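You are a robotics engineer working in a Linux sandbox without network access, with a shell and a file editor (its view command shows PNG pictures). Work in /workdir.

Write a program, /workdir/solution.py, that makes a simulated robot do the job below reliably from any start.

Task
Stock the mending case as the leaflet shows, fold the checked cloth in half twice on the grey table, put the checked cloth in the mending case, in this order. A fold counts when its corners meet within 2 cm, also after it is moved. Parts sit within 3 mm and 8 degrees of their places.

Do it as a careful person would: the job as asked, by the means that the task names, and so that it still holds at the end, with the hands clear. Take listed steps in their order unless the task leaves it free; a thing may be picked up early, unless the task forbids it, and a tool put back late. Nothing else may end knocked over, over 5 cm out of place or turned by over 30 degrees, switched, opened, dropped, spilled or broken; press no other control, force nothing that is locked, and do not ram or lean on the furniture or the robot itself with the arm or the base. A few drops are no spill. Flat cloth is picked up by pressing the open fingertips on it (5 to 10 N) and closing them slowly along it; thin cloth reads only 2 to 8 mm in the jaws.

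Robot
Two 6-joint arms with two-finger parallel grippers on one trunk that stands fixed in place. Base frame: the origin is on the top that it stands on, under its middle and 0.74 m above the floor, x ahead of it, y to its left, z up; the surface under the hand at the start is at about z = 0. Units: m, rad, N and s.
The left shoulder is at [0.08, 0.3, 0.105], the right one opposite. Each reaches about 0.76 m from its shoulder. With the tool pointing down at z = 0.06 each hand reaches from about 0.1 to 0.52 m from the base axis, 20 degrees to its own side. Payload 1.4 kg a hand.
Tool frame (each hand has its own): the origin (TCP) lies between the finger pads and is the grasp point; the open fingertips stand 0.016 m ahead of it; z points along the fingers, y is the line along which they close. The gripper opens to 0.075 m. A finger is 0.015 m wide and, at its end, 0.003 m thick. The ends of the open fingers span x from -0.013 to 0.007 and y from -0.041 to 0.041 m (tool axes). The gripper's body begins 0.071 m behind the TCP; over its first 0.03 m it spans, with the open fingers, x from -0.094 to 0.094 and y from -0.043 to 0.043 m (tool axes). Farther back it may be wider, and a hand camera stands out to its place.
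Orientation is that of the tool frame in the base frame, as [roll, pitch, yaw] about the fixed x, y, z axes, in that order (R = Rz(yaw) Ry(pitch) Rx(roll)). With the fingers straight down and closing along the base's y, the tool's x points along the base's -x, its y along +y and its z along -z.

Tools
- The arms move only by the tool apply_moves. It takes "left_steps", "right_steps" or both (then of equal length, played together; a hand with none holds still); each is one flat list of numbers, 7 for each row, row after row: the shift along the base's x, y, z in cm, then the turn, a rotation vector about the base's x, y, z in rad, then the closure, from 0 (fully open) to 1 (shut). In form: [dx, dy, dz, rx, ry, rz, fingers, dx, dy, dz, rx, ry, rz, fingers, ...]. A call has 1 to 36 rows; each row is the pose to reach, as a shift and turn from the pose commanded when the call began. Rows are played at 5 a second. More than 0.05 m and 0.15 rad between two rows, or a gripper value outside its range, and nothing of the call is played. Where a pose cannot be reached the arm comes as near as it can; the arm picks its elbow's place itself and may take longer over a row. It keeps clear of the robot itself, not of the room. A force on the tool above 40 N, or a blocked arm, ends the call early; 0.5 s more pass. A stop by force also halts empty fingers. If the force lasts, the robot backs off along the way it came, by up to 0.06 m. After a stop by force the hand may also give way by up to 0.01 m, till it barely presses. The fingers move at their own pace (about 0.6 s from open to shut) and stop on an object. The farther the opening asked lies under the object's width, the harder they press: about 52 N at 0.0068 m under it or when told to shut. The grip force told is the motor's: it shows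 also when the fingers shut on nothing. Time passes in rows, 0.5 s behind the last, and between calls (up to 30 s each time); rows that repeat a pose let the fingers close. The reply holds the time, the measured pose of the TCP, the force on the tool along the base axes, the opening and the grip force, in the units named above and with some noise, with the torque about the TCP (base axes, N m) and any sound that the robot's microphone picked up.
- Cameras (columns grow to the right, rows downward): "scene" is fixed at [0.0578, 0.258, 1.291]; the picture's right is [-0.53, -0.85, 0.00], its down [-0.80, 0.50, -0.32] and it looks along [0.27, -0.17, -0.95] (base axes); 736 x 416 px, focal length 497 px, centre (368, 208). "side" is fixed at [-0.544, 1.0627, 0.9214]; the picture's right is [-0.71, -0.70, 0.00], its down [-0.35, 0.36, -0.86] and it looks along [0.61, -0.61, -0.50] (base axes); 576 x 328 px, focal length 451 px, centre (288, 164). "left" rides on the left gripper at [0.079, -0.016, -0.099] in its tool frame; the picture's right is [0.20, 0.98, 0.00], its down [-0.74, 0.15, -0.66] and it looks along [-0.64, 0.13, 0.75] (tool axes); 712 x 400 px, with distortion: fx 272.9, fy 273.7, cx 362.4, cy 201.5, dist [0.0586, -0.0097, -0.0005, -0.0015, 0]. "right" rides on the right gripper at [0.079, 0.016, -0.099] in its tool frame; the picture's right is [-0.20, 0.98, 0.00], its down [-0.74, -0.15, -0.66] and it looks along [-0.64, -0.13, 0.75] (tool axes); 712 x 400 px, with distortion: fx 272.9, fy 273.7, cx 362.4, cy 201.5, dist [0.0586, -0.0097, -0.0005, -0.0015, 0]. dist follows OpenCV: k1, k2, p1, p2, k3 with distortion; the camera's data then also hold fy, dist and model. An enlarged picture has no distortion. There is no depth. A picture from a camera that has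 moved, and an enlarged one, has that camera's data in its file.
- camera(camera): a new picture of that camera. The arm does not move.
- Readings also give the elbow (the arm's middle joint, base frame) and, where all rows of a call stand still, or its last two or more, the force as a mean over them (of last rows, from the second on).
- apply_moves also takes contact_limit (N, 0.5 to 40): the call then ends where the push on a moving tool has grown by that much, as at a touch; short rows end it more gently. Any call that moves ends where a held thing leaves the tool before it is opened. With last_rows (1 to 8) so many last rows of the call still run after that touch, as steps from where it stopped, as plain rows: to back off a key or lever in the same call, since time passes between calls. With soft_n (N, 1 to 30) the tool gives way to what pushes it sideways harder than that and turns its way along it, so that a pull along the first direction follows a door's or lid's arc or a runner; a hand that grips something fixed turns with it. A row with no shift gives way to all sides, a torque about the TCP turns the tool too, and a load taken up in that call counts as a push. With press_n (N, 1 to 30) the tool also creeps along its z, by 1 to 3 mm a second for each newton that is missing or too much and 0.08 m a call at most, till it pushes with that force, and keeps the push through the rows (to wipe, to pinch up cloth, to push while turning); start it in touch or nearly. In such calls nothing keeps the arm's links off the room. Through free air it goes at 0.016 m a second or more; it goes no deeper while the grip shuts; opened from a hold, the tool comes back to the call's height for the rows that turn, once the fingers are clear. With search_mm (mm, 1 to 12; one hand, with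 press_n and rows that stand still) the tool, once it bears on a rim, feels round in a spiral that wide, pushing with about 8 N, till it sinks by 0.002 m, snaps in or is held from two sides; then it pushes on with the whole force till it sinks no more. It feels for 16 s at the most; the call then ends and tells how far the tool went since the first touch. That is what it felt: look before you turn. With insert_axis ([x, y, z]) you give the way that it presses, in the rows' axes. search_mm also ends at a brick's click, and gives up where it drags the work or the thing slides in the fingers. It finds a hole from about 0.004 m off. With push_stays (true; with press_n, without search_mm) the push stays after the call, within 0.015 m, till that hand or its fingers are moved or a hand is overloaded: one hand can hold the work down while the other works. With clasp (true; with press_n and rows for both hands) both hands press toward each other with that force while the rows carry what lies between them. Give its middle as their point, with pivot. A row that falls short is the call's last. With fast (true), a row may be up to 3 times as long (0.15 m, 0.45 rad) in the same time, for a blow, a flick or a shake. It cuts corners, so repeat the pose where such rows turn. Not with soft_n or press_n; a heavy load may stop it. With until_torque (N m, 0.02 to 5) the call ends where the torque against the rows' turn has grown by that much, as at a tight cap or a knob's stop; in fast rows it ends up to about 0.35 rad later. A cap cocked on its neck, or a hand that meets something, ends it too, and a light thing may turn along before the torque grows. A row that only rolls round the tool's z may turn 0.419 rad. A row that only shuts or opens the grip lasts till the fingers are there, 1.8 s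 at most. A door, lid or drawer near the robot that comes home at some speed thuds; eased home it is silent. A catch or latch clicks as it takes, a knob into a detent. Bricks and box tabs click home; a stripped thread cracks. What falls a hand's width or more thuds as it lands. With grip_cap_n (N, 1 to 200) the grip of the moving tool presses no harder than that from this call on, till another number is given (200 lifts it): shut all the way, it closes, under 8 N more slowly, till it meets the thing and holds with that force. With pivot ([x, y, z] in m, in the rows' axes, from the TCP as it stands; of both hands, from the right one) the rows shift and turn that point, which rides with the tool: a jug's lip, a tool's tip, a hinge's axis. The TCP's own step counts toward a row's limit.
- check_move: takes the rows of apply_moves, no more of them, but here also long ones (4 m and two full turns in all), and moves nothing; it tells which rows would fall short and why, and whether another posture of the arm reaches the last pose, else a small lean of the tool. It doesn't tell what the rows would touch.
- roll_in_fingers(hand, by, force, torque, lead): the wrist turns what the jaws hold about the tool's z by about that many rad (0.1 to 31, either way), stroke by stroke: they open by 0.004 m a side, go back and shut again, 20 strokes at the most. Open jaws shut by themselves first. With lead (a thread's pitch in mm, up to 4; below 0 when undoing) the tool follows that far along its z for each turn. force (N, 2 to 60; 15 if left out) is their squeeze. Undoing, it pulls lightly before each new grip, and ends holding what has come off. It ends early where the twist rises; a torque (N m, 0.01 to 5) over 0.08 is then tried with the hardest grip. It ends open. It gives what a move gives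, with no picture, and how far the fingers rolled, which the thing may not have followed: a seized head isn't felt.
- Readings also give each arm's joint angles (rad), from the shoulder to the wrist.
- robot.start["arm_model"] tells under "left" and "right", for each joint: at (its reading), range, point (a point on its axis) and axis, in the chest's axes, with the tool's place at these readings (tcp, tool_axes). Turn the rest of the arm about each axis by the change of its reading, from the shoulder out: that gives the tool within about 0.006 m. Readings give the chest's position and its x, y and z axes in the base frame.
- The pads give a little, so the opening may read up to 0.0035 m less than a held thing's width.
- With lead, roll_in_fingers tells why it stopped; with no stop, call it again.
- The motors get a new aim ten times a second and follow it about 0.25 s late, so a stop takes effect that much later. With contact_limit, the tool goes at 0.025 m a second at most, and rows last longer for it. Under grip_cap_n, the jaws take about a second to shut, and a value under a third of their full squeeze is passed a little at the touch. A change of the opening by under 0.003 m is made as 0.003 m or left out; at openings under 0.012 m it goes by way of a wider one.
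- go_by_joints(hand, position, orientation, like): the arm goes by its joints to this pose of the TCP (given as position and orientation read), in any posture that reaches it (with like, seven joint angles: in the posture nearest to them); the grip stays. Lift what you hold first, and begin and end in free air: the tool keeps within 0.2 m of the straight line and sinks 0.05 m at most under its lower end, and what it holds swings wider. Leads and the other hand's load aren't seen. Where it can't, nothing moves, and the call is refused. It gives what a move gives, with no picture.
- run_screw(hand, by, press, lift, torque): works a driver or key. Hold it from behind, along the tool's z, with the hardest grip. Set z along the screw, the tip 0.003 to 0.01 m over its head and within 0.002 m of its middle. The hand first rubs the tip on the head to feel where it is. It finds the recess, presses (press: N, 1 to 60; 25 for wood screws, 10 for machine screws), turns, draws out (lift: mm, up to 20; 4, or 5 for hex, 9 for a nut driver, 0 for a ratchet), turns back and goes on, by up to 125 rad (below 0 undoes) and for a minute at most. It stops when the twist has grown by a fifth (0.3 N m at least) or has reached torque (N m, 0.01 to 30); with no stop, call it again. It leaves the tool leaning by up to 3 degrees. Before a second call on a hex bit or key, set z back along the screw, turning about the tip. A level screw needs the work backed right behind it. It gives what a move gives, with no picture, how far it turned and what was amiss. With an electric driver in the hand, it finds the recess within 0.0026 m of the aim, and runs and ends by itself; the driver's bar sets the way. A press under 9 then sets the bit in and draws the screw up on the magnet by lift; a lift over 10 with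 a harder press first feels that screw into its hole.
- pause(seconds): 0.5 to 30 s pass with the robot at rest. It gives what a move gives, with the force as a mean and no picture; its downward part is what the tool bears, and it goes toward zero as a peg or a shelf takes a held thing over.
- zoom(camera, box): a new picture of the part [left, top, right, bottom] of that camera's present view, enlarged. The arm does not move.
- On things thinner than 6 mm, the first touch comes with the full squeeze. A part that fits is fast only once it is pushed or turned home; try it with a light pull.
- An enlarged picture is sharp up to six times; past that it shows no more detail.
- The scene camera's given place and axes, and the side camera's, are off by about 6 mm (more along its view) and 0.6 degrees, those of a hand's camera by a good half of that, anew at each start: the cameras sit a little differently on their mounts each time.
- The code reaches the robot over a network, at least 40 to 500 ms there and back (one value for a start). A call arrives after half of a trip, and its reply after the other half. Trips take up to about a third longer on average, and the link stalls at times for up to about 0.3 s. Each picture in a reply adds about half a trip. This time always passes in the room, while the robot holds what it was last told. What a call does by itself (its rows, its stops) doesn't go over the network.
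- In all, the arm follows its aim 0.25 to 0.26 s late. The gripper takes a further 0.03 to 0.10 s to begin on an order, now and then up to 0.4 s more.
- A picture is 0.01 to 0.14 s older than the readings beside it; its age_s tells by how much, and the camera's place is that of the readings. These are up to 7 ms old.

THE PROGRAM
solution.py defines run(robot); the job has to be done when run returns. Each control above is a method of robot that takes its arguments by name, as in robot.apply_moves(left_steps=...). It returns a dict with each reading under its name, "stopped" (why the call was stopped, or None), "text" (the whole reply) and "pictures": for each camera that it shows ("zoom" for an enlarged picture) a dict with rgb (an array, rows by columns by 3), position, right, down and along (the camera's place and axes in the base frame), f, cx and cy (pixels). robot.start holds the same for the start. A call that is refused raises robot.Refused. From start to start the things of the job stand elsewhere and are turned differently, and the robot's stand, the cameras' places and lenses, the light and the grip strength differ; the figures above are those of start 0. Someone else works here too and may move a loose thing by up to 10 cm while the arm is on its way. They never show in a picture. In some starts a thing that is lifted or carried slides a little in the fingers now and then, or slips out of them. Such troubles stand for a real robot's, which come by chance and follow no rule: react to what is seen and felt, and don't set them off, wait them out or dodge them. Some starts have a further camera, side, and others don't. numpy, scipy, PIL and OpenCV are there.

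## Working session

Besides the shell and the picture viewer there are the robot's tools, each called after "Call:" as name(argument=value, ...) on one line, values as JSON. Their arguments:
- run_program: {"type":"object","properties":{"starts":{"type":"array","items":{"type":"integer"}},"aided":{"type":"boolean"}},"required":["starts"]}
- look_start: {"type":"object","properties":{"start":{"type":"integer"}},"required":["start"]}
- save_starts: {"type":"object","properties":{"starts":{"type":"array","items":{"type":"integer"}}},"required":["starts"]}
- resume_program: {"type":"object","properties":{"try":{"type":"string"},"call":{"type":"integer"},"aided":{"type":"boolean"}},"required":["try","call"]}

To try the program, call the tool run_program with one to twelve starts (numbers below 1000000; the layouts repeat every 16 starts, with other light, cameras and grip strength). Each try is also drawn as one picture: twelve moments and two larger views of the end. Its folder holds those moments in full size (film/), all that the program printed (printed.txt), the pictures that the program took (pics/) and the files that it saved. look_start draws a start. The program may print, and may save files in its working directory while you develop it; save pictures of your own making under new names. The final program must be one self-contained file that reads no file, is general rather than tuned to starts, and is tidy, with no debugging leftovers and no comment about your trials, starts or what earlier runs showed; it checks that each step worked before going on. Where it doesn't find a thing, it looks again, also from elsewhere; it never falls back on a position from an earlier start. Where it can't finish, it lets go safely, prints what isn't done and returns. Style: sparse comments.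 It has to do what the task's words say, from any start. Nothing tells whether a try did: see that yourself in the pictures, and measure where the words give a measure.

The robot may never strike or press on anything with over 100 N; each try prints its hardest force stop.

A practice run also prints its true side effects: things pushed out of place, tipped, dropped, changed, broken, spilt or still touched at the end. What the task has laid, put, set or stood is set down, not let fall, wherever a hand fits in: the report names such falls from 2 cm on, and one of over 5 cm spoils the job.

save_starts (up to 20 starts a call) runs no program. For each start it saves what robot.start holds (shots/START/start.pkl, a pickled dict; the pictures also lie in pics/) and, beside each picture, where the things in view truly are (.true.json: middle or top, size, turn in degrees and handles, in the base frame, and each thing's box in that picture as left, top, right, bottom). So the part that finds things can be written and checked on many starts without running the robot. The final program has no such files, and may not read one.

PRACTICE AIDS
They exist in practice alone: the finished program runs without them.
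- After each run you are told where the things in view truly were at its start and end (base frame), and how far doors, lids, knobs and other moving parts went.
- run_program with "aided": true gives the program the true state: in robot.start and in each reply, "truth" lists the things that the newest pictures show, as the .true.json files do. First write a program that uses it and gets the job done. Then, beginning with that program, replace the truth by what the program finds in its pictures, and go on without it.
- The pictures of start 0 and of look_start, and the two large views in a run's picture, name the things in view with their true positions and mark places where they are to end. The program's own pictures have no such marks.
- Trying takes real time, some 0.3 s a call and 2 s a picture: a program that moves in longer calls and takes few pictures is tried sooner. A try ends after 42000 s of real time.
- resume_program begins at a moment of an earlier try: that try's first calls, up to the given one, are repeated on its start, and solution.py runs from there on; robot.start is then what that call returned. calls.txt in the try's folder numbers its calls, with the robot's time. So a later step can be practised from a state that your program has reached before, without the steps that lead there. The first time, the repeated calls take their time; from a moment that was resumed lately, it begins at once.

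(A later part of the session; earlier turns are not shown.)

```bash
cd /workdir && cat src/5_robot.py
```

```text
# --------------------------------------------------------------- the robot

PLAY = np.array([.003, .0015, .0015, .005, .005, .005])
STIFFNESS = np.array([80, 80, 80, 10, 10, 10])
QUIVER = np.array([.004, .012, -.011, .011, .005, 0])
BULK = np.array([[-.005, 0, -.012, .045], [-.04, 0, -.065, .065], [-.044, 0, -.13, .04],
                 [.03, 0, -.11, .025], [.088, 0, -.11, .035]])


def picture_frame(picture):
    axes = np.array([picture['right'], picture['down'], picture['along']]).T
    return pose(picture['position'], Rotation.from_matrix(axes).as_matrix())


def screened(points, eye, centres, radii):
    """Which points lie behind any of the balls."""
    along = unit(points - eye) @ (centres - eye).T
    aside = norm(centres - eye) ** 2 - along ** 2
    return ((aside < radii ** 2) & (along > 0) & (along < norm(points - eye)[:, None])).any(1)


class Camera:
    def __init__(self, rig, name):
        self.rig, self.name = rig, name
        picture = rig.call('camera', camera=name)['pictures'][name]
        self.frame, self.size = picture_frame(picture), np.array(picture['rgb'].shape[1::-1])
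        self.focal, self.centre = picture['f'], np.array([picture['cx'], picture['cy']])
        self.cast = tint(grey_of(picture['rgb'])) - TABLE_TINT

    def pixels(self, local):
        return self.centre + self.focal * local[..., :2] / np.maximum(local[..., 2:], .005)

    def take(self, frame, screens, points=None):
        """A view of the points, or of all that the camera sees, and the frame given with it."""
        middle = half = self.size / 2
        if points is not None:
            pixels = np.clip(self.pixels(apply(inverse(frame), points)), 0, self.size)
            half = half * max((np.ptp(pixels, axis=0) / self.size).max(), 1 / 6)
            middle = np.clip((pixels.min(0) + pixels.max(0)) / 2, half, self.size - half)
        box = np.r_[middle - half, middle + half].round().astype(int).tolist()
        picture = self.rig.call('zoom', camera=self.name, box=box)['pictures']['zoom']
        view = View(picture['rgb'], picture['f'], (picture['cx'], picture['cy']), frame, self.cast, screens)
        return view, picture_frame(picture)


class Arm:
    """One arm. Poses are true ones; only aim, the commanded pose, is in the motors' terms."""

    def __init__(self, rig, side):
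        self.rig, self.room, self.side, self.root = rig, rig.room, side, ROOTS[side]
        self.camera = Camera(rig, side)
        self.take_reading()
        self.aim = self.read_pose
        self.mount = self.given_mount = inverse(self.aim) @ self.camera.frame
        self.offsets = np.zeros(6)
        self.opening = OPEN
        self.held = None
        self.mirror = np.array([1, 1 if side == 'right' else -1, 1, 1])

    def read(self, key):
        return np.array(self.rig.reading[f'{self.side}_{key}'], float)

    def take_reading(self):
        self.read_pose = pose(self.read('position'), Rotation.from_euler('xyz', self.read('orientation')).as_matrix())

    def read_joints(self):
        return backward(ROOTS[self.side], self.read_pose)

    def true_joints(self, read_pose):
        joints = backward(ROOTS[self.side], read_pose) + self.offsets
        return joints + sag(joints)

    @property
    def joints(self):
        return self.true_joints(self.read_pose)

    @property
    def tool(self):
        return forward(self.root, self.joints)

    @property
    def goal(self):
        return forward(self.root, self.true_joints(self.aim))

    @property
    def gap(self):
        return float(self.read('finger_gap'))

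    @property
    def other(self):
        return self.rig.left if self is self.rig.right else self.rig.right

    def outward(self, point):
        return unit(flat(point - place(self.root)))

    def reaches(self, tools, margin=.015):
        return in_range(backward(self.root, tools) - self.offsets, margin)

    def aim_for(self, tools):
        joints = backward(self.root, np.array(tools))
        return forward(ROOTS[self.side], joints - sag(joints - sag(joints)) - self.offsets)

    def look(self, points=None):
        fingers = [[[x, side * (self.gap / 2 + y), z] for x, z in FINGER for y in (0, finger_thickness(z))]
                   for side in (1, -1)]
        body = grid([-.098, 0], [-.06, .06], [-.064, -.09])
        screens = [apply(inverse(self.mount), corners) for corners in (*fingers, body)]
        view, given = self.camera.take(self.tool @ self.mount, screens, points)
        self.read_pose = given @ inverse(self.given_mount)
        view.frame = self.tool @ self.mount
        keep(view, self.camera)  #D
        return view

    def bulk(self, joints):
        """Centres and radii of a few large balls that hold the whole arm."""
        sets = (*LINK_BALLS, BULK)
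        centres = [apply(frame, balls[:, :3]) for frame, balls in zip(links(self.root, joints), sets)]
        return np.concatenate(centres, -2), np.vstack(sets)[:, 3]

    def apart(self, joints, other_joints):
        (mine, radii), (theirs, _) = self.bulk(joints), self.other.bulk(other_joints)
        return (norm(mine[..., None, :] - theirs[..., None, :, :]) - radii - radii[:, None]).min((-1, -2))

    def clearance(self, tools, gap=None, held=None, without=None, alone=False):
        """The least room round the arm at each tool pose; -1 where it is out of reach."""
        joints = backward(self.root, np.array(tools))
        reached = in_range(joints - self.offsets)
        room = np.full(len(joints), -1.)
        if not reached.any():
            return room
        frames = links(self.root, joints[reached])
        hand = np.vstack([finger_balls(max(self.gap, self.opening) if gap is None else gap),
                          HAND_BALLS * self.mirror])
        if held is not None:
            hand = np.vstack([hand, held.balls()])
        sets = (*LINK_BALLS, hand)
        points = np.concatenate([apply(frame, balls[:, :3]) for frame, balls in zip(frames, sets)], 1)
        around = np.minimum(self.room.distance(points, without), points[..., 2] + .004) - np.vstack(sets)[:, 3]
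        near = [around.min(1), self_clearance(self.side, joints[reached], hand)]
        if not alone:
            near.append(self.apart(joints[reached], self.other.joints))
        room[reached] = np.min(near, 0)
        return room

    def sweep(self, stops):
        """Closely spaced tool poses on a way through the stops along which the joints turn evenly."""
        way = [stops[:1]]
        for start, end in zip(stops, stops[1:]):
            first, last = backward(self.root, np.array([start, end]))
            count = int((abs(last - first) * [.4, .4, .4, .3, .2, .13]).sum() / .012) + 2
            tools = forward(self.root, np.linspace(first, last, count))
            tools[:, 2, 3] = np.maximum(tools[:, 2, 3], np.linspace(start[2, 3], end[2, 3], count))
            way.append(tools[1:])
        return np.concatenate(way)

    def raised(self, tool, height):
        """A reachable pose above the tool, leaning out or drawn in where it has to be."""
        outward = self.outward(place(tool))
        choices = np.array([nudged(tool, np.r_[height * Z - pull * outward, lean * np.cross(outward, Z)])
                            for pull in (0, .02, .05, .1) for lean in (0, .15, .3, .5, .8)])
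        return next(iter(choices[self.reaches(choices, .03)]), tool)

    def ways(self, start, end):
        yield [start, end]
        for height in (.05, .07, .09, .11, .13, .16, .2):
            yield [start, *(self.raised(tool, max(height - tool[2, 3], 0)) for tool in (start, end)), end]
        ends = backward(self.root, np.array([start, end]))
        for spread in np.linspace(.1, .7, 120):
            first, last = forward(self.root, ends + self.rig.random.normal(0, spread, (2, 6)) * [1, 1, 1, 1, .3, 1])
            yield [start, self.raised(first, .04), self.raised(last, .04), end]

    def travel(self, end, margin=.014):
        """Go to a pose through free air."""
        start = self.tool
        at_ends = np.maximum(self.clearance([start, end], held=self.held), [-.06, -.01]) - .002
        for stops in self.ways(start, end):
            if (self.clearance(stops[1:], held=self.held) < min(0, *at_ends)).any():
                continue
            way = self.sweep(stops)
            gone = np.r_[0, np.cumsum(norm(np.diff(place(way), axis=0)))]
            needed = np.minimum(margin, np.minimum(at_ends[0] + .15 * gone, at_ends[1] + .15 * (gone[-1] - gone)))
            if (self.clearance(way, held=self.held) >= needed)[gone > .004].all() and self.rig.allows({self: paced(way)}):
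                return self.follow(paced(way))
        raise Trouble(f'the {self.side} arm has no free way')

    def steps(self, aims, openings):
        turns = rotvec(aims @ inverse(self.aim))
        for last, turn in zip(turns, turns[1:]):
            if norm(turn - last) > PI:
                turn -= 2 * PI * unit(turn)
        rows = np.c_[100 * (place(aims) - place(self.aim)), turns, np.clip(1 - openings / OPEN, 0, 1)]
        return {f'{self.side}_steps': rows.ravel().tolist()}

    def follow(self, tools, openings=None, **options):
        return self.rig.play({self: (tools, openings)}, **options)

    def glide(self, end, step=.015, **options):
        return self.follow(line(self.goal, end, step) + [end], **options)

    def withdraw(self, distance=.055):
        """Draw the hand back along its fingers, or lift it where that is out of reach."""
        end = backed(self.goal, distance)
        self.glide(end if self.reaches(end, 0) else self.raised(self.goal, distance), .01)

    def quiver(self, tools, strengths):
        """Follow the poses with a small shake of all joints, which cancels their friction."""
        shake = np.outer(strengths * (-1) ** np.arange(len(tools)), QUIVER)
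        self.follow([*forward(self.root, backward(self.root, np.array(tools)) + shake), tools[-1], tools[-1]])

    def settle(self, end, step=.015):
        way = line(self.goal, end, step)
        self.quiver(way + [end] * 8, np.r_[np.zeros(len(way)), np.linspace(1.9, .5, 8)])

    def pressing(self, tool, force):
        """The pose to command so that the soft joints press the fingertips down with this force."""
        joints = backward(self.root, tool)
        levers = (tip(forward(self.root, joints + 1e-4 * np.eye(6))) - tip(tool))[:, 2] / 1e-4
        return forward(self.root, joints - force * levers / STIFFNESS)

    def leaning(self, tools):
        """The poses, smoothly leant outward about the fingertips where they are out of reach."""
        leans, rows = np.arange(0, 1.2, .03), np.arange(len(tools))
        axes = np.cross(self.outward(tip(np.array(tools))), Z)
        needed = np.array([leans[self.reaches(swung(tool, np.outer(leans, axis)), .04).argmax()]
                           for tool, axis in zip(tools, axes)])
        needed = (needed - .05 * abs(rows[:, None] - rows)).max(1)
        return [swung(tool, lean * axis) for tool, lean, axis in zip(tools, needed, axes)]

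    def set_opening(self, opening, rows=2, **options):
        start = min(self.gap, OPEN) if self.opening < self.gap - .002 else self.opening
        openings = np.r_[np.linspace(start, opening, rows + 1)[1:], opening, opening]
        return self.follow([self.goal] * len(openings), openings, **options)

    def retake_aim(self):
        """Command the present pose anew: pressing and stops leave the commanded one uncertain."""
        self.aim = self.read_pose
        with suppress(Trouble):
            self.rig.call('go_by_joints', hand=self.side, position=self.read('position').tolist(),
                          orientation=self.read('orientation').tolist(), like=self.read('joint angles').tolist())

    def viewpoints(self, target, distances, count=400, margin=.02):
        """Free tool poses from which the camera has the target in front of the fingers."""
        draw = self.rig.random.uniform
        yaw = heading(self.outward(target)) + draw(-1.9, 1.9, count) * draw(.2, 1, count)
        tilts = rot(draw(-.4, .4, (count, 3)) * [1, 1, 0])
        matrices = tilts @ hand_down(yaw, draw(-.35, .35, count))
        sight = place(self.mount) + np.outer(draw(*distances, count), self.mount[:3, :3] @ unit(Z - .33 * Y))
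        tools = pose(target - (matrices @ sight[..., None])[..., 0], matrices)
        return tools[self.clearance(tools, held=self.held) > margin]

    def sees(self, tools, points):
        """Which points the camera has in view, beside the fingers, at each tool pose."""
        shares = self.camera.pixels(apply(inverse(tools @ self.mount), points)) / self.camera.size
        across, down = abs(shares[..., 0] - .5), shares[..., 1]
        return (across < .45) & (down > .06) & (down < .38 + across)

    def effort(self, tools):
        return abs(backward(self.root, tools) - self.joints) @ [1, 1, .7, .5, .5, .3]

    def go_to_any(self, tools):
        for tool in tools[:8]:
            with suppress(Trouble):
                return self.travel(tool)
        raise Trouble(f'the {self.side} arm cannot get there')

    def stand_aside(self, points):
        """Leave the scene camera's sight of the points, and the room above them."""
        joints = np.array([[swing, *posture, 0, 0] for swing in span(1.8, .15) for posture in
                           ((-.5, .15, -.6), (-.9, .35, -.45), (-.3, -.3, -.7), (.1, .1, -.9))])
        tools = np.concatenate([[self.tool], forward(self.root, joints)])
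        tools = tools[self.clearance(tools, held=self.held) > .03]
        eyes = place(self.rig.scene.frame), points.mean(0) + 9 * Z
        hidden = [sum(screened(points, eye, centres, radii + spare).mean() for eye, spare in zip(eyes, (.015, .08)))
                  for centres, radii in map(self.bulk, backward(self.root, tools))]
        tools = tools[np.argsort(np.array(hidden) + .002 * self.effort(tools))]
        if len(tools) and self.effort(tools[0]) > .01:
            self.go_to_any(tools)

    def calibrate(self, sightings):
        """Fit joint offsets, camera mount and root to pairs of joint readings and camera frames."""
        readings, cameras = map(np.array, zip(*sightings))
        doubt = np.r_[[.04] * 6, [.004] * 3, [.006] * 3, .02, .02, .005, .012, .012, 1e-4]

        def model(unknown):
            return unknown[:6], nudged(self.given_mount, unknown[6:12]), nudged(ROOTS[self.side], unknown[12:])

        def misses(shares):
            offsets, mount, root = model(shares * doubt)
            miss = backward(root, cameras @ inverse(mount)) - readings - offsets - sag(readings + offsets)
            miss = np.nan_to_num(miss / PLAY, nan=50)
            return np.r_[(miss / (1 + (norm(miss)[:, None] / 6) ** 2) ** .4).ravel(), shares]
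        fit = least_squares(misses, np.zeros(18))
        self.offsets, self.mount, self.root = model(fit.x * doubt)
        dev('calibrated', self.side, fit.x * doubt * 1000, 'rms', np.sqrt((fit.fun[:-18].reshape(-1, 6) ** 2).mean(0)) * PLAY * 1000, level=1 if len(sightings) > 8 else 2)  #D


def paced(way, step=.035, turn=.12):
    """Rows along closely spaced poses, slow at both ends."""
    strides = np.maximum(norm(np.diff(place(way), axis=0)) / step, norm(rotvec(way[1:] @ inverse(way[:-1]))) / turn)
    gone = np.r_[0, np.cumsum(strides + 1e-9)]
    count = int(gone[-1]) + 4
    speeds = np.minimum(np.minimum(np.arange(count) + 1, count - np.arange(count)), 4)
    marks = np.interp(np.cumsum(speeds) / speeds.sum() * gone[-1], gone, np.arange(len(way)))
    places = np.array([np.interp(marks, np.arange(len(way)), axis) for axis in place(way).T]).T
    turns = Slerp(np.arange(len(way)), Rotation.from_matrix(way[:, :3, :3]))(marks)
    return [*pose(places, turns.as_matrix()), way[-1]]


class Rig:
    """The robot with its arms and cameras."""

    def __init__(self, robot):
        self.robot, self.reading, self.room = robot, robot.start, Room()
        self.random = np.random.default_rng(0)
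        self.scene = Camera(self, 'scene')
        self.left, self.right = self.arms = Arm(self, 'left'), Arm(self, 'right')

    def call(self, control, **arguments):
        try:
            reply = getattr(self.robot, control)(**arguments)
        except self.robot.Refused as refusal:
            dev('REFUSED', control, str(refusal))  #D
            raise Trouble(f'the robot refused {control}: {refusal}') from None
        if 'right_position' in reply:
            self.reading = reply
            for arm in self.arms:
                arm.take_reading()
        note_call(self, control, arguments, reply)  #D
        return reply

    def allows(self, ways):
        """Whether the robot's own check passes the hands' lists of poses."""
        steps = {}
        for arm, tools in ways.items():
            tools = np.array(tools)[np.unique(np.linspace(0, len(tools) - 1, 30).astype(int))]
            steps.update(arm.steps(arm.aim_for(tools), np.full(len(tools), arm.opening)))
        text = self.call('check_move', **steps)['text']
        dev('check', text[:200], level=2 if 'fall short' in text else 3)  #D
        return 'fall short' not in text

    def play(self, plans, **options):
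        """Play poses and openings, given for each arm that moves. Returns whether a touch ended them."""
        rows = {}
        for arm, (tools, openings) in plans.items():
            if np.isnan(backward(arm.root, np.array(tools))).any():
                raise Trouble(f'the {arm.side} arm is too short')
            dev_room(arm, tools)  #D
            rows[arm] = arm.aim_for(tools), np.broadcast_to(arm.opening if openings is None else openings, len(tools))
        count = len(tools)
        for some in np.array_split(np.arange(count), -(-count // 24)):
            steps = {}
            for arm, (aims, openings) in rows.items():
                steps.update(arm.steps(aims[some], openings[some]))
            reply = self.call('apply_moves', **steps, **options)
            short = 'out of reach' in reply['text']
            for arm, (aims, openings) in rows.items():
                arm.aim, arm.opening = aims[some[-1]], openings[some[-1]]
                if reply['stopped'] or short and norm(place(arm.aim) - place(arm.read_pose)) > .015:
                    arm.aim = arm.read_pose
                    if 'contact_limit' not in options:
                        raise Stopped(reply['stopped'] or f'the {arm.side} arm fell short')
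            if reply['stopped']:
                return True
        return False

    def carry(self, ways, step=.012, opening=None):
        """Move the hands in step through their lists of poses."""
        rows = {arm: [arm.goal] for arm in ways}
        for stops in zip(*ways.values()):
            count = max(len(line(rows[arm][-1], stop, step, .07)) for arm, stop in zip(ways, stops))
            for arm, stop in zip(ways, stops):
                rows[arm] += line(rows[arm][-1], stop, 1, PI, count)
        self.play({arm: (arm.leaning(tools[1:] + tools[-1:]), opening) for arm, tools in rows.items()})

    def look(self, points=None):
        """A view from the scene camera with the arms masked out."""
        screens = [ring(centre, radius, 10)[0] for arm in self.arms for centres, radii in [arm.bulk(arm.joints)]
                   for centre, radius in zip(apply(inverse(self.scene.frame), centres), radii)]
        view, _ = self.scene.take(self.scene.frame, screens, points)
        keep(view, self.scene)  #D
        return view


def varied(arm, tools, seen):
    """The tool poses, first those whose posture differs most from the postures seen."""
    joints = backward(arm.root, tools)
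    novelty = np.min([norm((joints - old) * [1.5, 1.5, 1, 1, 1.5, .45]) for old in seen], 0)
    return tools[np.argsort(.12 * arm.effort(tools) - novelty)]


def calibrate_on_case(arm, centre):
    """Calibrate an arm on views of the case, taken from all over the area round centre."""
    case, draw = arm.room.case, arm.rig.random.uniform
    board = apply(case, grid([0, .06], [-.1, 0, .1], [BOARD]))
    sightings, postures = [], []
    arm.set_opening(.015)
    for _ in range(22):
        places = centre + draw([-.15, -.18, .125 if len(sightings) < 3 else .105], [.15, .18, .19], (2500, 3))
        yaws = heading(board.mean(0) + .1 * arm.outward(centre) - places) + draw(-2, 2, 2500)
        tools = pose(places, rot(draw(-.4, .4, (2500, 3)) * [1, 1, 0]) @ hand_down(yaws, draw(-.3, .7, 2500)))
        tools = tools[arm.sees(tools, board).all(1)]
        tools = tools[arm.clearance(tools) > .035]
        arm.go_to_any(varied(arm, tools, postures) if postures else tools[np.argsort(arm.effort(tools))])
        postures.append(arm.joints)
        view = arm.look(apply(case, rectangle(-.05, .3, .14, 0)) if len(sightings) > 2 else None)
        camera = fit_case(view, spot_case(view, case) if len(sightings) < 5 else case, .008)
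        if camera is not None:
            sightings.append((arm.read_joints(), case @ camera))
            arm.calibrate(sightings)
        if len(sightings) == 11:
            break
    if len(sightings) < 5:
        raise Trouble(f'the {arm.side} hand does not see the case well enough')


def learn_room(rig):
    """Find table, leaflet and case, and calibrate the scene camera and both arms on the case."""
    room = rig.room

    def find_furniture(view):
        (room.table, _), (leaflet, merit) = find_table(view), find_leaflet(view)
        room.leaflet = leaflet if merit > .35 else None
        dev('table', place(room.table), 'leaflet', place(leaflet), merit)  #D

    find_furniture(rig.look())
    for sideways in (-.25, 0, -.45, .25):
        area = grid(np.linspace(.18, .55, 8), sideways + span(.24, .04), [0])
        for arm in rig.arms:
            arm.stand_aside(area)
        overview = rig.look()
        room.case = find_case(overview)
        if room.case is not None:
            break
    else:
        raise Trouble('the mending case was not found')
    from_scene = fit_case(rig.look(apply(room.case, rectangle(-.05, .32, .14, 0))), room.case, .006)
    if from_scene is not None:
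        seen = rig.scene.frame @ inverse(from_scene)
        room.case = pose(place(room.case), rot(heading(seen[:3, 0]) * Z))
        overview.frame = rig.scene.frame = room.case @ from_scene
    find_furniture(overview)
    calibrate_on_case(rig.left, apply(room.case, [.06, .34, 0]))
    rig.left.stand_aside(grid(np.linspace(.1, .55, 8), np.linspace(-.4, .35, 12), [0]))
    calibrate_on_case(rig.right, apply(room.case, [.07, -.05, 0]))
```

```bash
cd /workdir && cat ln; ls old; for r in 063_start0 063_start2 063_start9 063_start45; do ls -d runs/063*; break; done; for r in runs/063*; do echo $r; grep -E " now | cloth | held " $r/log.txt | cut -c1-170 | head -14; done
```

```text
#!/bin/bash
# ln N [regex]: logs of the last N runs
for r in $(ls /workdir/runs | tail -$1); do echo == $r; /workdir/lg $r "${2:-.}" | cut -d' ' -f3- | sed 's/^cloth //'; done
7_cloth_v1.py
7_cloth_v2.py
7_cloth_v3.py
an1.py
an2.py
ba1.py
ba2.py
ba3.py
ba4.py
dev.py
e1.py
e2.py
e3.py
e4.py
e5.py
kin.py
t_self.py
runs/063_start0
runs/063_start2
runs/063_start29
runs/063_start45
runs/063_start9
runs/063_start0
10 16s  cloth sheet [387. 234.] 1.48 [341. 346.] 0.92 | 227,417,2 205,84,1 536,55,1 559,388,1 | max 0 0.002 1.0
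27 56s  cloth sheet [310. 179.] 1.54 [341. 341.] 0.92 | 143,353,2 137,19,1 470,12,1 464,346,1 | max 0 0.012 1.0
44 92s  now pressed 147,355,2 140,21,1 473,14,1 468,347,1 | 453,328,-2 460,30,2
46 97s  now shut 160,352,2 161,19,1 460,16,1 457,343,4 | 458,328,-2 461,29,1
50 109s  now hanging 457,382,33 469,49,23 465,40,330 459,360,339 | 460,347,337 462,54,330
53 116s  now trailing 421,362,1 424,31,2 275,36,158 275,361,162 | 274,347,161 275,51,156
57 121s  held l3:14,-2,12 r2:14,0,12 gaps 2.6 1.9
58 121s  now aimed 422,361,1 429,29,2 365,36,67 358,361,63 | 360,346,61 366,50,65
62 126s  held l0:27,32,43 l3:14,-2,11 r1:18,-37,36 r2:13,1,13 gaps 2.6 1.9
63 126s  now aimed 422,361,1 429,29,2 391,29,26 388,354,35 | 390,339,32 392,43,26
67 137s  now down 440,356,1 432,28,2 408,30,10 408,355,10 | 409,340,7 408,45,10
70 142s  now open 444,354,1 432,28,2 417,28,4 417,353,6 | 414,339,28 411,43,30
75 154s  now flat 449,351,1 432,28,1 416,27,2 422,342,3 | 418,340,4 416,43,6
84 172s  cloth sheet [356. 189.] 1.52 [339. 171.] 0.92 | 03:-27,-10 z1,3 12:-16,0 z1,2 | max 28 0.017 0.51
runs/063_start2
7 10s  cloth sheet [281. -19.] 0.31 [348. 341.] 0.92 | 59,70,2 166,-246,1 483,-146,1 377,170,1 | max 0 0.002 1.0
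21 38s  cloth sheet [293.  24.] 0.07 [346. 339.] 0.92 | 105,160,2 136,-172,1 463,-151,1 437,182,1 | max 0 0.004 1.0
38 66s  now pressed 108,181,2 144,-151,1 471,-126,1 440,207,1 | 425,190,-2 459,-107,2
40 70s  now shut 126,183,2 160,-149,1 459,-125,1 424,202,2 | 425,191,-2 459,-108,2
44 80s  now hanging 462,248,33 461,-86,25 464,-92,333 462,225,339 | 461,215,335 463,-79,333
47 86s  now trailing 432,248,1 442,-85,1 275,-96,159 276,224,166 | 275,212,164 275,-80,161
51 89s  held l3:10,0,12 r2:17,3,15 gaps 2.5 2.8
52 89s  now aimed 431,248,1 442,-85,1 357,-100,62 360,227,64 | 360,216,61 360,-83,64
56 92s  held l0:21,45,46 l3:10,0,11 r1:22,-37,46 r2:17,2,16 gaps 2.5 2.8
57 92s  now aimed 432,248,1 442,-85,1 403,-87,32 388,239,37 | 388,229,34 405,-70,34
61 99s  now down 439,249,1 440,-84,2 421,-83,7 407,241,10 | 407,230,7 423,-66,8
64 102s  now open 439,249,1 440,-84,2 429,-82,3 421,242,4 | 413,229,27 428,-66,26
69 112s  now flat 439,249,1 440,-85,1 424,-82,7 425,243,3 | 417,229,3 432,-65,4
77 124s  cloth sheet [359.  77.] 0.01 [171. 340.] 0.93 | 03:-12,-7 z1,3 12:-12,2 z2,6 | max 14 0.017 0.52
runs/063_start29
7 10s  cloth sheet [334.  74.] 1.52 [339. 345.] 0.93 | 168,244,2 159,-89,1 491,-105,1 500,229,1 | max 0 0.002 1.0
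21 37s  cloth sheet [309.  82.] 1.57 [339. 343.] 0.92 | 135,243,2 144,-91,1 472,-90,1 466,244,1 | max 0 0.004 1.0
38 66s  now pressed 138,253,2 146,-81,1 474,-81,1 468,253,1 | 453,237,-3 462,-62,1
40 70s  now shut 160,260,2 158,-73,1 460,-79,1 456,248,2 | 457,237,-4 460,-64,0
44 80s  now hanging 454,294,32 468,-39,25 465,-46,333 461,274,339 | 460,263,335 462,-32,333
47 86s  now trailing 434,295,1 442,-38,1 276,-49,159 278,274,167 | 277,263,164 274,-34,160
51 90s  held l3:10,-2,10 r2:16,0,14 gaps 2.0 2.7
52 90s  now aimed 431,294,1 444,-39,1 364,-51,63 359,274,66 | 361,263,62 364,-35,64
56 93s  held l0:23,41,44 l3:11,-3,10 r1:21,-39,47 r2:16,-0,15 gaps 2.0 2.7
57 93s  now aimed 432,294,1 444,-39,1 405,-40,33 388,285,37 | 391,274,32 404,-24,34
61 101s  now down 438,295,1 444,-39,1 423,-39,6 409,285,13 | 412,274,8 421,-21,7
64 105s  now open 438,295,1 444,-39,2 432,-39,4 421,287,5 | 414,275,27 425,-23,28
69 115s  now flat 438,295,1 443,-39,1 429,-38,3 428,287,3 | 419,275,2 431,-21,8
78 129s  cloth sheet [361. 123.] 0.02 [172. 340.] 0.93 | 03:-9,-8 z1,3 12:-13,1 z1,3 | max 13 0.015 0.51
runs/063_start45
10 14s  cloth sheet [326.  59.] 1.51 [340. 347.] 0.92 | 168,244,2 159,-89,1 491,-105,1 500,229,1 | max 0 0.002 1.0
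25 44s  cloth sheet [306.  70.] 0.00 [343. 338.] 0.93 | 138,243,2 155,-90,1 478,-85,1 470,249,1 | max 0 0.009 1.0
42 73s  now pressed 133,238,2 148,-96,1 471,-93,1 464,241,1 | 449,224,-2 458,-74,-1
44 77s  now shut 158,247,2 158,-87,1 458,-92,1 455,236,2 | 455,223,-2 457,-76,-1
48 88s  now hanging 451,285,32 463,-49,25 463,-56,332 460,264,338 | 461,252,335 461,-41,331
51 93s  now trailing 434,282,1 440,-49,2 275,-59,161 275,266,164 | 275,253,163 274,-43,160
55 97s  held l3:12,-1,13 r2:15,-1,12 gaps 2.7 2.1
56 97s  now aimed 432,283,1 441,-50,2 363,-61,66 358,265,63 | 359,252,62 362,-45,64
60 100s  held l0:24,45,44 l3:12,-1,12 r1:22,-37,47 r2:15,-1,13 gaps 2.7 2.1
61 100s  now aimed 432,283,1 441,-50,2 404,-49,36 386,275,34 | 388,263,32 403,-33,35
65 108s  now down 438,283,1 441,-50,2 421,-48,10 408,275,10 | 409,263,8 420,-32,9
68 111s  now open 438,283,1 440,-50,2 434,-49,4 421,277,3 | 413,264,27 423,-33,30
73 121s  now flat 438,283,1 441,-50,1 439,-50,2 426,277,3 | 418,264,4 427,-33,3
82 135s  cloth sheet [360. 110.] 0.02 [169. 344.] 0.92 | 03:-10,-6 z1,3 12:0,1 z1,3 | max 11 0.016 0.52
runs/063_start9
7 10s  cloth sheet [326.  44.] 0.44 [348. 341.] 0.92 | 105,118,2 256,-179,1 555,-34,1 404,264,1 | max 0 0.002 1.0
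21 40s  cloth sheet [302.  54.] 0.08 [344. 338.] 0.93 | 124,203,2 157,-127,1 488,-99,1 454,233,1 | max 0 0.003 1.0
37 72s  now pressed 117,209,2 150,-121,1 481,-93,1 446,239,1 | 431,221,-3 466,-78,-0
39 76s  now shut 135,214,2 166,-118,1 467,-92,2 433,234,2 | 432,222,-3 466,-78,-0
43 88s  now hanging 458,262,31 478,-71,28 462,-73,336 460,243,338 | 460,233,334 461,-61,333
46 94s  now trailing 423,257,1 439,-73,1 275,-77,161 277,244,166 | 276,233,163 275,-63,160
50 98s  held l3:11,0,11 r2:14,0,13 gaps 2.0 2.7
51 98s  now aimed 424,258,2 440,-74,1 362,-79,63 362,248,65 | 362,236,62 362,-65,62
55 102s  held l0:23,42,42 l3:11,1,11 r1:18,-40,47 r2:15,1,13 gaps 2.0 2.7
56 102s  now aimed 429,257,2 440,-74,1 399,-77,35 388,249,35 | 388,237,31 400,-62,34
60 112s  now down 441,257,1 443,-75,1 418,-77,10 410,247,12 | 408,235,8 418,-62,9
63 116s  now open 441,257,1 443,-75,1 425,-77,4 425,249,4 | 413,235,28 422,-62,26
68 127s  now flat 441,257,1 442,-75,1 425,-77,2 431,249,3 | 417,235,2 428,-61,7
76 141s  cloth sheet [359.  85.] 0.00 [171. 340.] 0.94 | 03:-10,-8 z1,3 12:-17,-2 z1,2 | max 17 0.015 0.52
```

```bash
cd /workdir && for r in runs/095* runs/096* runs/097*; do echo $r; grep -E " now | cloth | held " $r/log.txt | grep -v "pressed\|hanging\|trailing" | cut -d' ' -f3- | cut -c1-170 ; done; for r in runs/068* runs/069* runs/070* runs/071*; do echo $r; grep -E " now | cloth | held " $r/log.txt | cut -d' ' -f3- | cut -c1-170 ; done
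```

```text
runs/095_start2
 now shut 132,192,2 158,-141,1 458,-124,1 431,203,1 | 431,192,-2 459,-108,2
 held l3:10,0,11 r2:17,2,15 gaps 2.0 2.8
 now aimed 429,249,1 443,-84,2 358,-101,63 361,228,65 | 360,217,61 360,-84,65
 held l0:24,33,51 l3:10,0,11 r1:20,-30,48 r2:17,2,15 gaps 2.0 2.8
 now aimed 430,249,1 443,-84,2 411,-87,35 397,239,43 | 397,229,39 412,-70,37
 now down 432,250,1 440,-83,2 425,-83,8 411,244,11 | 411,233,8 426,-66,10
 now wide 432,250,1 440,-83,2 439,-82,5 422,244,6 | 427,233,10 442,-62,13
 now open 432,250,1 440,-83,2 439,-82,5 422,244,6 | 428,234,34 443,-63,41
 now flat 432,251,1 439,-84,1 450,-82,3 424,244,3 | 418,234,2 434,-67,5
 cloth sheet [364.  77.] 0.06 [178. 337.] 0.92 | 03:-3,-6 z1,4 12:10,2 z1,1 | max 10 0.017 0.54
 cloth sheet [286.  -4.] 0.08 [344. 178.] 0.90 | 03:-7,3 z1,4 12:3,-11 z1,1 | max 11 0.017 0.53
 now shut 461,-60,2 145,-79,1 146,-90,1 453,-62,24 | 436,63,0 450,-38,5
 held r0:28,1,7 r3:13,4,-18 gaps 9.2 3.1
 now down 290,-57,12 262,-53,1 263,-64,1 276,-57,38 | 277,63,13 287,-29,15
 now wide 278,-58,25 249,-51,1 248,-63,2 254,-61,29 | 265,59,12 279,-28,15
 now open 264,-59,26 240,-55,1 239,-67,1 246,-62,29 | 258,65,33 266,-36,32
 now open 258,-65,12 256,-56,1 255,-68,1 252,-68,4 | 271,64,31 283,-33,33
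 now open 272,-66,12 270,-55,1 270,-67,1 266,-68,3 | 278,66,32 289,-45,33
 cloth sheet [336.  23.] 0.16 [169. 180.] 0.92 | @262,-87 3:-6,-2,-9 2:-2,-1,-11 1:-2,11,-11 | max 15 0.02 0.27
runs/096_start9
 now shut 139,216,2 169,-116,1 469,-92,1 437,234,2 | 436,222,-3 468,-77,-0
 held l3:11,0,11 r2:15,1,12 gaps 2.0 2.7
 now aimed 439,261,1 439,-73,2 360,-80,64 363,247,65 | 363,236,61 361,-65,62
 held l0:19,36,47 l3:11,1,11 r1:23,-33,50 r2:15,1,13 gaps 2.0 2.7
 now aimed 439,260,1 439,-73,2 405,-70,40 404,257,38 | 403,245,34 406,-55,39
 now down 443,260,1 434,-73,2 419,-69,11 420,255,13 | 418,243,9 419,-54,10
 now wide 444,260,1 434,-74,2 440,-69,2 436,257,4 | 435,240,10 435,-52,12
 now open 444,260,1 434,-74,2 440,-69,2 436,257,4 | 436,243,37 436,-54,42
 now flat 443,260,1 434,-74,1 448,-68,1 441,258,3 | 426,242,2 427,-55,5
 cloth sheet [367.  91.] 0.01 [177. 334.] 0.93 | 03:-2,-3 z1,3 12:12,6 z1,1 | max 13 0.018 0.54
 cloth sheet [283.  20.] 0.06 [339. 180.] 0.91 | 03:-3,2 z1,3 12:6,-12 z1,1 | max 13 0.017 0.53
 now shut 447,-45,2 145,-53,1 157,-76,1 454,-42,10 | 434,85,-0 445,-22,3
 held r0:24,-1,6 r3:18,-7,-1 gaps 3.2 3.7
 now down 284,-49,13 260,-29,1 273,-54,1 287,-47,23 | 273,73,16 282,-24,13
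 now wide 280,-55,18 258,-30,1 272,-55,1 261,-57,22 | 259,70,11 274,-24,9
 now open 278,-56,18 258,-30,1 272,-55,1 253,-59,14 | 255,75,34 262,-27,32
 now open 277,-58,12 272,-29,1 287,-54,1 263,-60,10 | 268,75,33 278,-24,33
 now open 291,-60,10 286,-30,1 301,-53,1 277,-61,10 | 273,75,32 286,-36,31
 cloth sheet [350.  40.] 0.15 [175. 185.] 0.92 | @296,-57 3:-14,-1,0 2:10,7,-9 1:-5,30,-9 | max 33 0.018 0.3
runs/097_start45
 now shut 159,246,2 158,-88,1 459,-92,1 455,235,3 | 455,224,-2 458,-78,-1
 held l3:11,-1,12 r2:15,-1,14 gaps 2.7 2.6
 now aimed 427,285,1 440,-48,1 363,-61,64 358,265,63 | 359,253,61 362,-46,64
 held l0:23,35,48 l3:11,-1,12 r1:20,-36,50 r2:14,-0,13 gaps 2.7 2.6
 now aimed 428,285,1 440,-48,1 404,-49,38 393,278,38 | 394,266,36 403,-34,37
 now down 431,285,1 437,-49,2 419,-46,10 409,277,11 | 410,267,9 419,-31,9
 now wide 431,285,1 437,-49,2 437,-46,4 420,278,5 | 426,267,10 435,-29,14
 now open 431,285,1 437,-49,2 437,-46,4 420,278,5 | 428,267,36 437,-29,45
 now flat 429,285,1 437,-49,1 446,-46,3 422,278,2 | 417,268,3 427,-32,4
 cloth sheet [362. 111.] 0.07 [177. 341.] 0.91 | 03:-3,-6 z1,3 12:9,3 z1,1 | max 9 0.018 0.52
 cloth sheet [291.  42.] 0.03 [336. 177.] 0.92 | 03:-6,3 z1,3 12:2,-9 z1,1 | max 9 0.017 0.52
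 now shut 450,-32,1 146,-25,1 146,-32,1 445,-29,10 | 444,97,1 443,-10,2
 held r0:24,-6,11 r3:16,-4,0 gaps 3.4 8.8
 now down 288,-13,12 265,-14,1 267,-24,1 276,-13,20 | 271,107,15 276,8,12
 now wide 271,-18,23 261,-15,1 259,-25,1 259,-18,24 | 259,103,14 265,11,10
 now open 267,-17,21 258,-14,1 257,-24,1 248,-16,20 | 251,107,33 257,7,34
 now open 265,-21,13 273,-15,1 272,-25,1 259,-17,18 | 263,109,35 273,9,31
 now open 279,-23,12 287,-14,1 286,-24,1 269,-22,14 | 270,109,35 280,-5,32
 cloth sheet [342.  76.] 0.16 [177. 181.] 0.88 | @287,-14 3:-10,1,2 2:7,-1,-11 1:8,9,-11 | max 23 0.024 0.27
runs/068_start2
 now pressed 460,-67,1 129,-91,2 130,-79,6 452,-59,3 | 423,71,1 446,-39,5
 now shut 448,-63,2 143,-85,2 142,-76,5 449,-57,17 | 426,72,1 445,-40,5
 held r0:26,1,7 r3:7,2,-10 gaps 3.4 2.8
 now down 290,-46,15 270,-54,1 269,-51,3 279,-38,36 | 281,82,14 288,-18,17
 now wide 276,-47,23 258,-52,1 256,-53,2 254,-43,26 | 270,79,12 277,-18,15
 now open 264,-48,20 252,-54,1 250,-54,3 239,-45,8 | 263,82,34 264,-22,33
 now open 266,-50,14 269,-53,1 267,-53,3 255,-45,7 | 278,83,31 283,-23,34
 now open 282,-52,13 286,-54,1 284,-54,3 272,-46,8 | 281,84,31 290,-35,36
 cloth sheet [346.  37.] 0.16 [169. 170.] 0.93 | @274,-74 3:-10,6,-5 2:2,-2,-10 1:4,-2,-12 | max 17 0.028 0.26
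runs/069_start29
 now pressed 458,-27,1 125,-40,1 126,-26,3 450,-22,3 | 426,111,-1 441,-1,3
 now shut 445,-26,1 146,-37,1 144,-29,2 443,-20,29 | 431,112,-1 442,-1,3
 held r0:25,-2,6 r3:6,0,-14 gaps 3.4 3.2
 now down 286,-6,13 268,-8,1 265,-2,2 274,3,37 | 279,126,12 283,22,13
 now wide 274,-5,23 256,-4,1 252,-4,2 251,-0,25 | 268,123,12 273,27,13
 now open 260,-7,20 251,-7,1 248,-6,2 238,-3,6 | 260,127,33 264,21,33
 now open 260,-9,14 266,-7,1 263,-7,2 253,-5,5 | 273,127,31 280,22,33
 now open 274,-11,13 280,-7,1 277,-7,2 267,-5,5 | 277,128,32 286,9,32
 cloth sheet [340.  83.] 0.15 [168. 173.] 0.93 | @272,-18 3:-7,6,-8 2:3,4,-11 1:6,4,-12 | max 14 0.025 0.27
runs/070_start45
 now pressed 462,-33,1 130,-43,1 131,-42,3 455,-25,3 | 430,104,1 442,-7,2
 now shut 448,-31,1 149,-42,1 148,-41,2 447,-25,29 | 434,104,1 444,-7,2
 held r0:24,-4,7 r3:5,-2,-14 gaps 3.4 2.7
 now down 286,-5,15 265,-6,1 263,-6,3 274,3,39 | 277,126,12 282,21,15
 now wide 270,-4,24 250,-2,1 247,-3,2 247,6,29 | 269,122,14 271,25,12
 now open 249,-7,20 242,-6,1 239,-7,3 229,-0,7 | 260,127,33 262,19,34
 now open 249,-7,14 256,-6,1 253,-7,3 243,-1,6 | 275,125,34 278,20,30
 now open 263,-10,13 272,-8,1 269,-9,3 258,-3,6 | 279,126,33 284,8,31
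 cloth sheet [339.  77.] 0.08 [171. 175.] 0.92 | @272,-1 3:-5,7,-7 2:6,2,-10 1:9,3,-12 | max 15 0.026 0.27
runs/071_start9
 now pressed 462,-52,1 131,-75,1 127,-58,2 453,-45,3 | 425,86,0 443,-29,3
 now shut 447,-44,11 153,-73,1 149,-58,2 446,-44,16 | 427,87,-0 446,-29,3
 held r0:12,-1,0 r3:10,-0,-2 gaps 3.6 3.2
 now down 289,-27,23 267,-35,1 263,-20,2 287,-26,24 | 285,100,12 291,-8,13
 now wide 272,-23,28 255,-32,1 249,-19,3 266,-25,23 | 275,96,12 281,-5,12
 now open 260,-26,25 248,-35,1 242,-23,3 252,-27,16 | 269,99,34 272,-11,32
 now open 267,-34,15 262,-34,1 255,-23,2 260,-29,7 | 281,100,31 288,-9,32
 now open 269,-36,12 264,-32,1 258,-21,2 262,-27,5 | 285,100,33 290,-26,30
 cloth sheet [339.  53.] 0.03 [173. 172.] 0.95 | @270,-35 3:-7,9,-7 2:-11,15,-10 1:-5,4,-11 | max 21 0.024 0.27
```

```bash
cd /workdir && cat wv.py; python3 wv.py "09[567]*" 4 480 "'leave' in who" 
```

```text
"""wv.py RUNGLOB cols width expr [crop]: montage of views with true cloth corners; expr over who, cam, k, n"""
from devlib import *
ims=[]
for d in sorted(glob.glob(f'/workdir/runs/{sys.argv[1]}'),key=lambda d:int(d.split('start')[1])):
    cnt={}; tcase=truecase(int(d.split('start')[1]))
    for m in runviews(d.split('/')[-1]):
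        who=[w for w in m['who'] if not w.startswith('<')][-1]; cam=m['camera']; k=cnt[who]=cnt.get(who,-1)+1; n=m['n']
        if eval(sys.argv[4]):
            im=cv2.imread(m['file']); h,w=im.shape[:2]
            for c in m['truth']:
                if 'own_corners' in c and m['case'] is not None:
                    for uv,col in zip(load(m).project(apply(m['case']@inverse(tcase),c['own_corners'])),((0,0,255),(0,255,0),(0,255,255),(255,0,255))): dots(im,uv,col,3)
            if sys.argv[5:] and cam!='scene': im=im[:int(h*.7),int(w*.15):int(w*.85)].copy()
            cv2.putText(im,f"{d.split('start')[1]} {n} {who}",(3,20),0,.7,(0,255,255),2); ims.append(im)
mont(ims,'v/a.png',int(sys.argv[2]),int(sys.argv[3])); print(len(ims))
pictures 27 views 26
pictures 27 views 26
pictures 27 views 26
12
```

View /workdir/v/a.png

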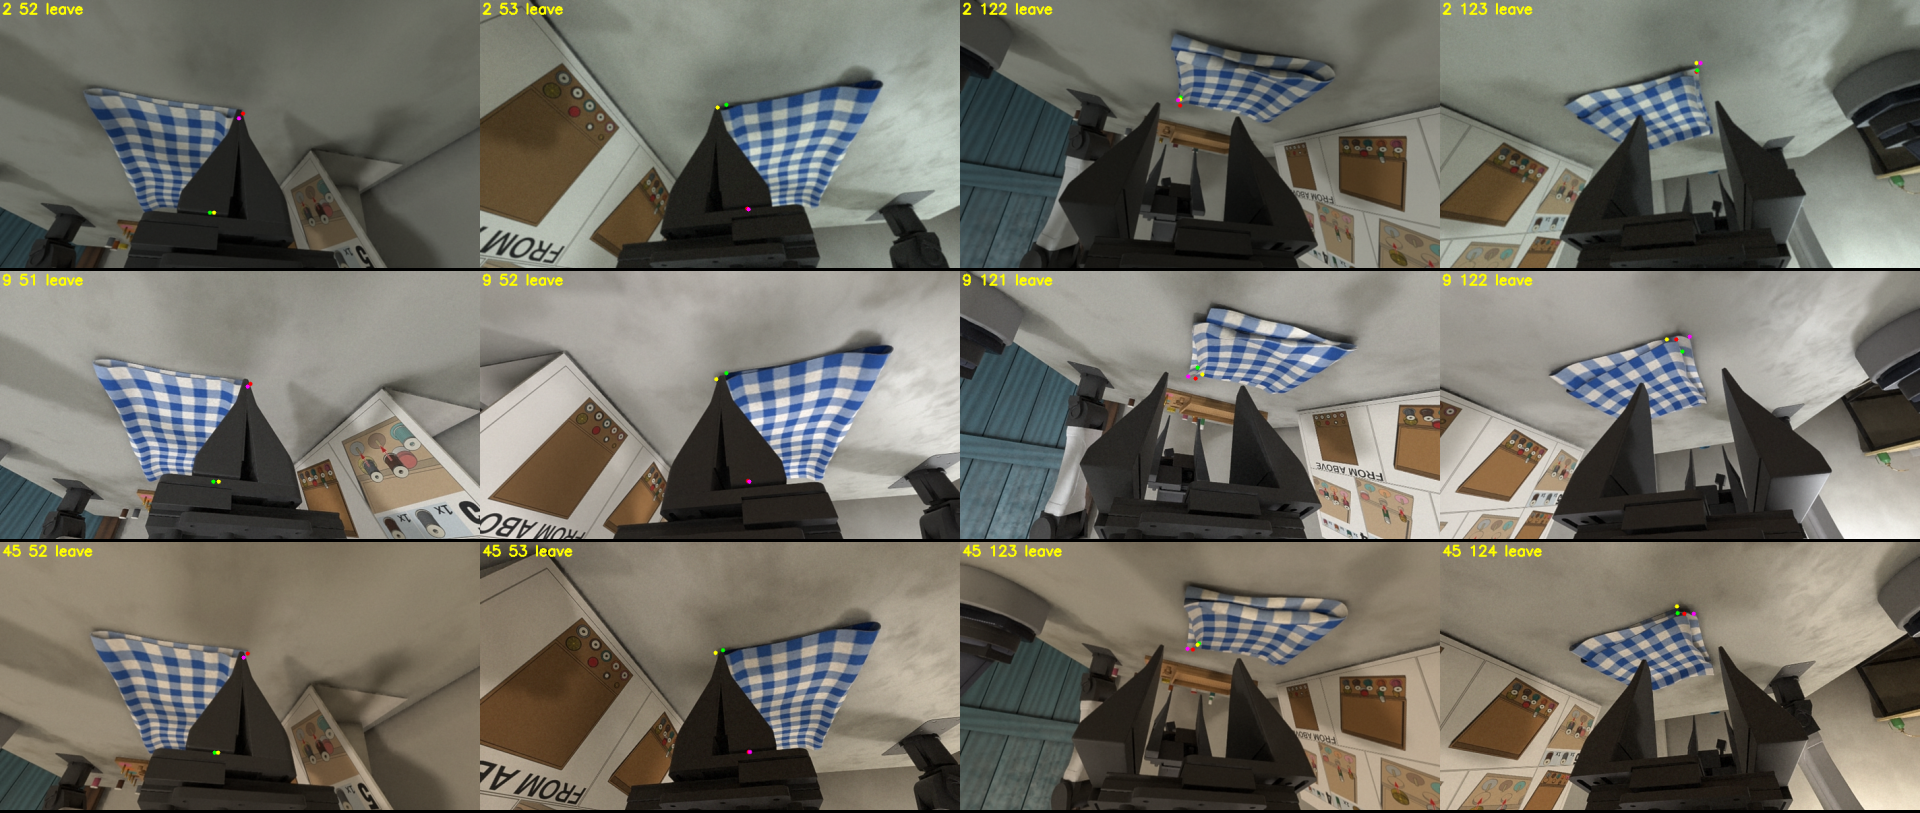

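```bash
cd /workdir && cat bx.py | head -30 && cat > e.py <<'EOF'
from ed import *
f='src/7_cloth.py'
sub(f,"T = dict(shut=0,","T = dict(arc=((.028, .06), (.011, .032), (.009, .03)), shut=.001,")
sub(f,"stretch=.004","stretch=.002")
sub(f,"""        self.go((short + .028, .06), *[(short + .011, .032)] * 2)
        self.aim_at_other_end()
        self.go((short + .009, .03), (short + .002, .012))""","""        arc = [(short + back, height) for back, height in T['arc']]
        self.go(arc[0], arc[1], arc[1])
        self.aim_at_other_end()
        self.go(arc[2], (short + .002, .012))""")
EOF
python3 e.py; cat > x/c18.py <<'EOF'

def run(robot):
  try:
    n,rig=ready(robot); T.update(now=1,room=1); T.update(VAR.get(n,{})); dev('VAR',VAR.get(n)); virtual_parts(rig); f=Folder(rig)
    f.survey(); f.fold(FirstFold); save_state(f,rig,'fold1'); f.fold(SecondFold); save_state(f,rig,'fold2')
    if T.get('stow'): f.arrange(flat(apply(f.tray,.275*X)),X,-Y,.025); save_state(f,rig,'slid'); f.stow(); f.survey()
  except Exception as e: dev('CRASH',repr(e),[(x.name,x.lineno) for x in traceback.extract_tb(e.__traceback__)])
EOF
cat > x/var.py <<'EOF'
A=dict(along=-.005,skew=.011); B=dict(along=-.008,skew=.016); C=dict(along=-.005,skew=.008,short=.021,arc=((.026,.045),(.016,.03),(.012,.025)))
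VAR={2:A,29:A,9:B,45:B,0:C,61:C}
EOF
python3 bx.py x/var.py x/c18.py; ls rigs
```

```text
"""bx.py main.py... : build with start ids and saved calibrations"""
import sys,glob,pickle,subprocess,base64,zlib
ids={}
for f in glob.glob('shots/*/start.pkl'):
    p=pickle.load(open(f,'rb'))['pictures']['scene']; ids[round(p['f']+1000*p['position'][0]+777*p['position'][2],2)]=int(f.split('/')[1])
rigs={int(f.split('/')[1][:-4]):base64.b64encode(zlib.compress(open(f,'rb').read())) for f in glob.glob('rigs/*.pkl')}
open('x/_ids.py','w').write(f'''import base64,zlib
IDS={ids!r}
RIGS={rigs!r}
def start_id(robot):
    p=robot.start['pictures']['scene']; return IDS.get(round(p['f']+1000*p['position'][0]+777*p['position'][2],2))
def ready(robot):
    n=start_id(robot)
    if n in RIGS:
        rig=load_state(zlib.decompress(base64.b64decode(RIGS[n]))); rig.robot=robot; rig.reading=robot.start
        for a in rig.arms: a.take_reading(); a.aim=a.read_pose; a.opening=OPEN; a.retake_aim()
    else:
        rig=Rig(robot); learn_room(rig); save_state(rig,rig,'rig')
    return n,rig
''')
subprocess.run(['python3','build.py','x/_ids.py']+sys.argv[1:])
2146 lines
0.pkl
109.pkl
125.pkl
13.pkl
141.pkl
157.pkl
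173.pkl
189.pkl
2.pkl
29.pkl
45.pkl
6.pkl
61.pkl
77.pkl
9.pkl
93.pklTraceback (most recent call last):
  File "/workdir/e.py", line 3, in <module>
    sub(f,"T = dict(shut=0,","T = dict(arc=((.028, .06), (.011, .032), (.009, .03)), shut=.001,")
    ~~~^^^^^^^^^^^^^^^^^^^^^^^^^^^^^^^^^^^^^^^^^^^^^^^^^^^^^^^^^^^^^^^^^^^^^^^^^^^^^^^^^^^^^^^^^^
  File "/workdir/ed.py", line 2, in sub
    p='/workdir/src/'+f; s=open(p).read(); assert s.count(a)>=1,(f,a[:60]); assert n==0 or s.count(a)==n,(f,a[:60],s.count(a)); open(p,'w').write(s.replace(a,b))
                           ~~~~^^^
FileNotFoundError: [Errno 2] No such file or directory: '/workdir/src/src/7_cloth.py'
```

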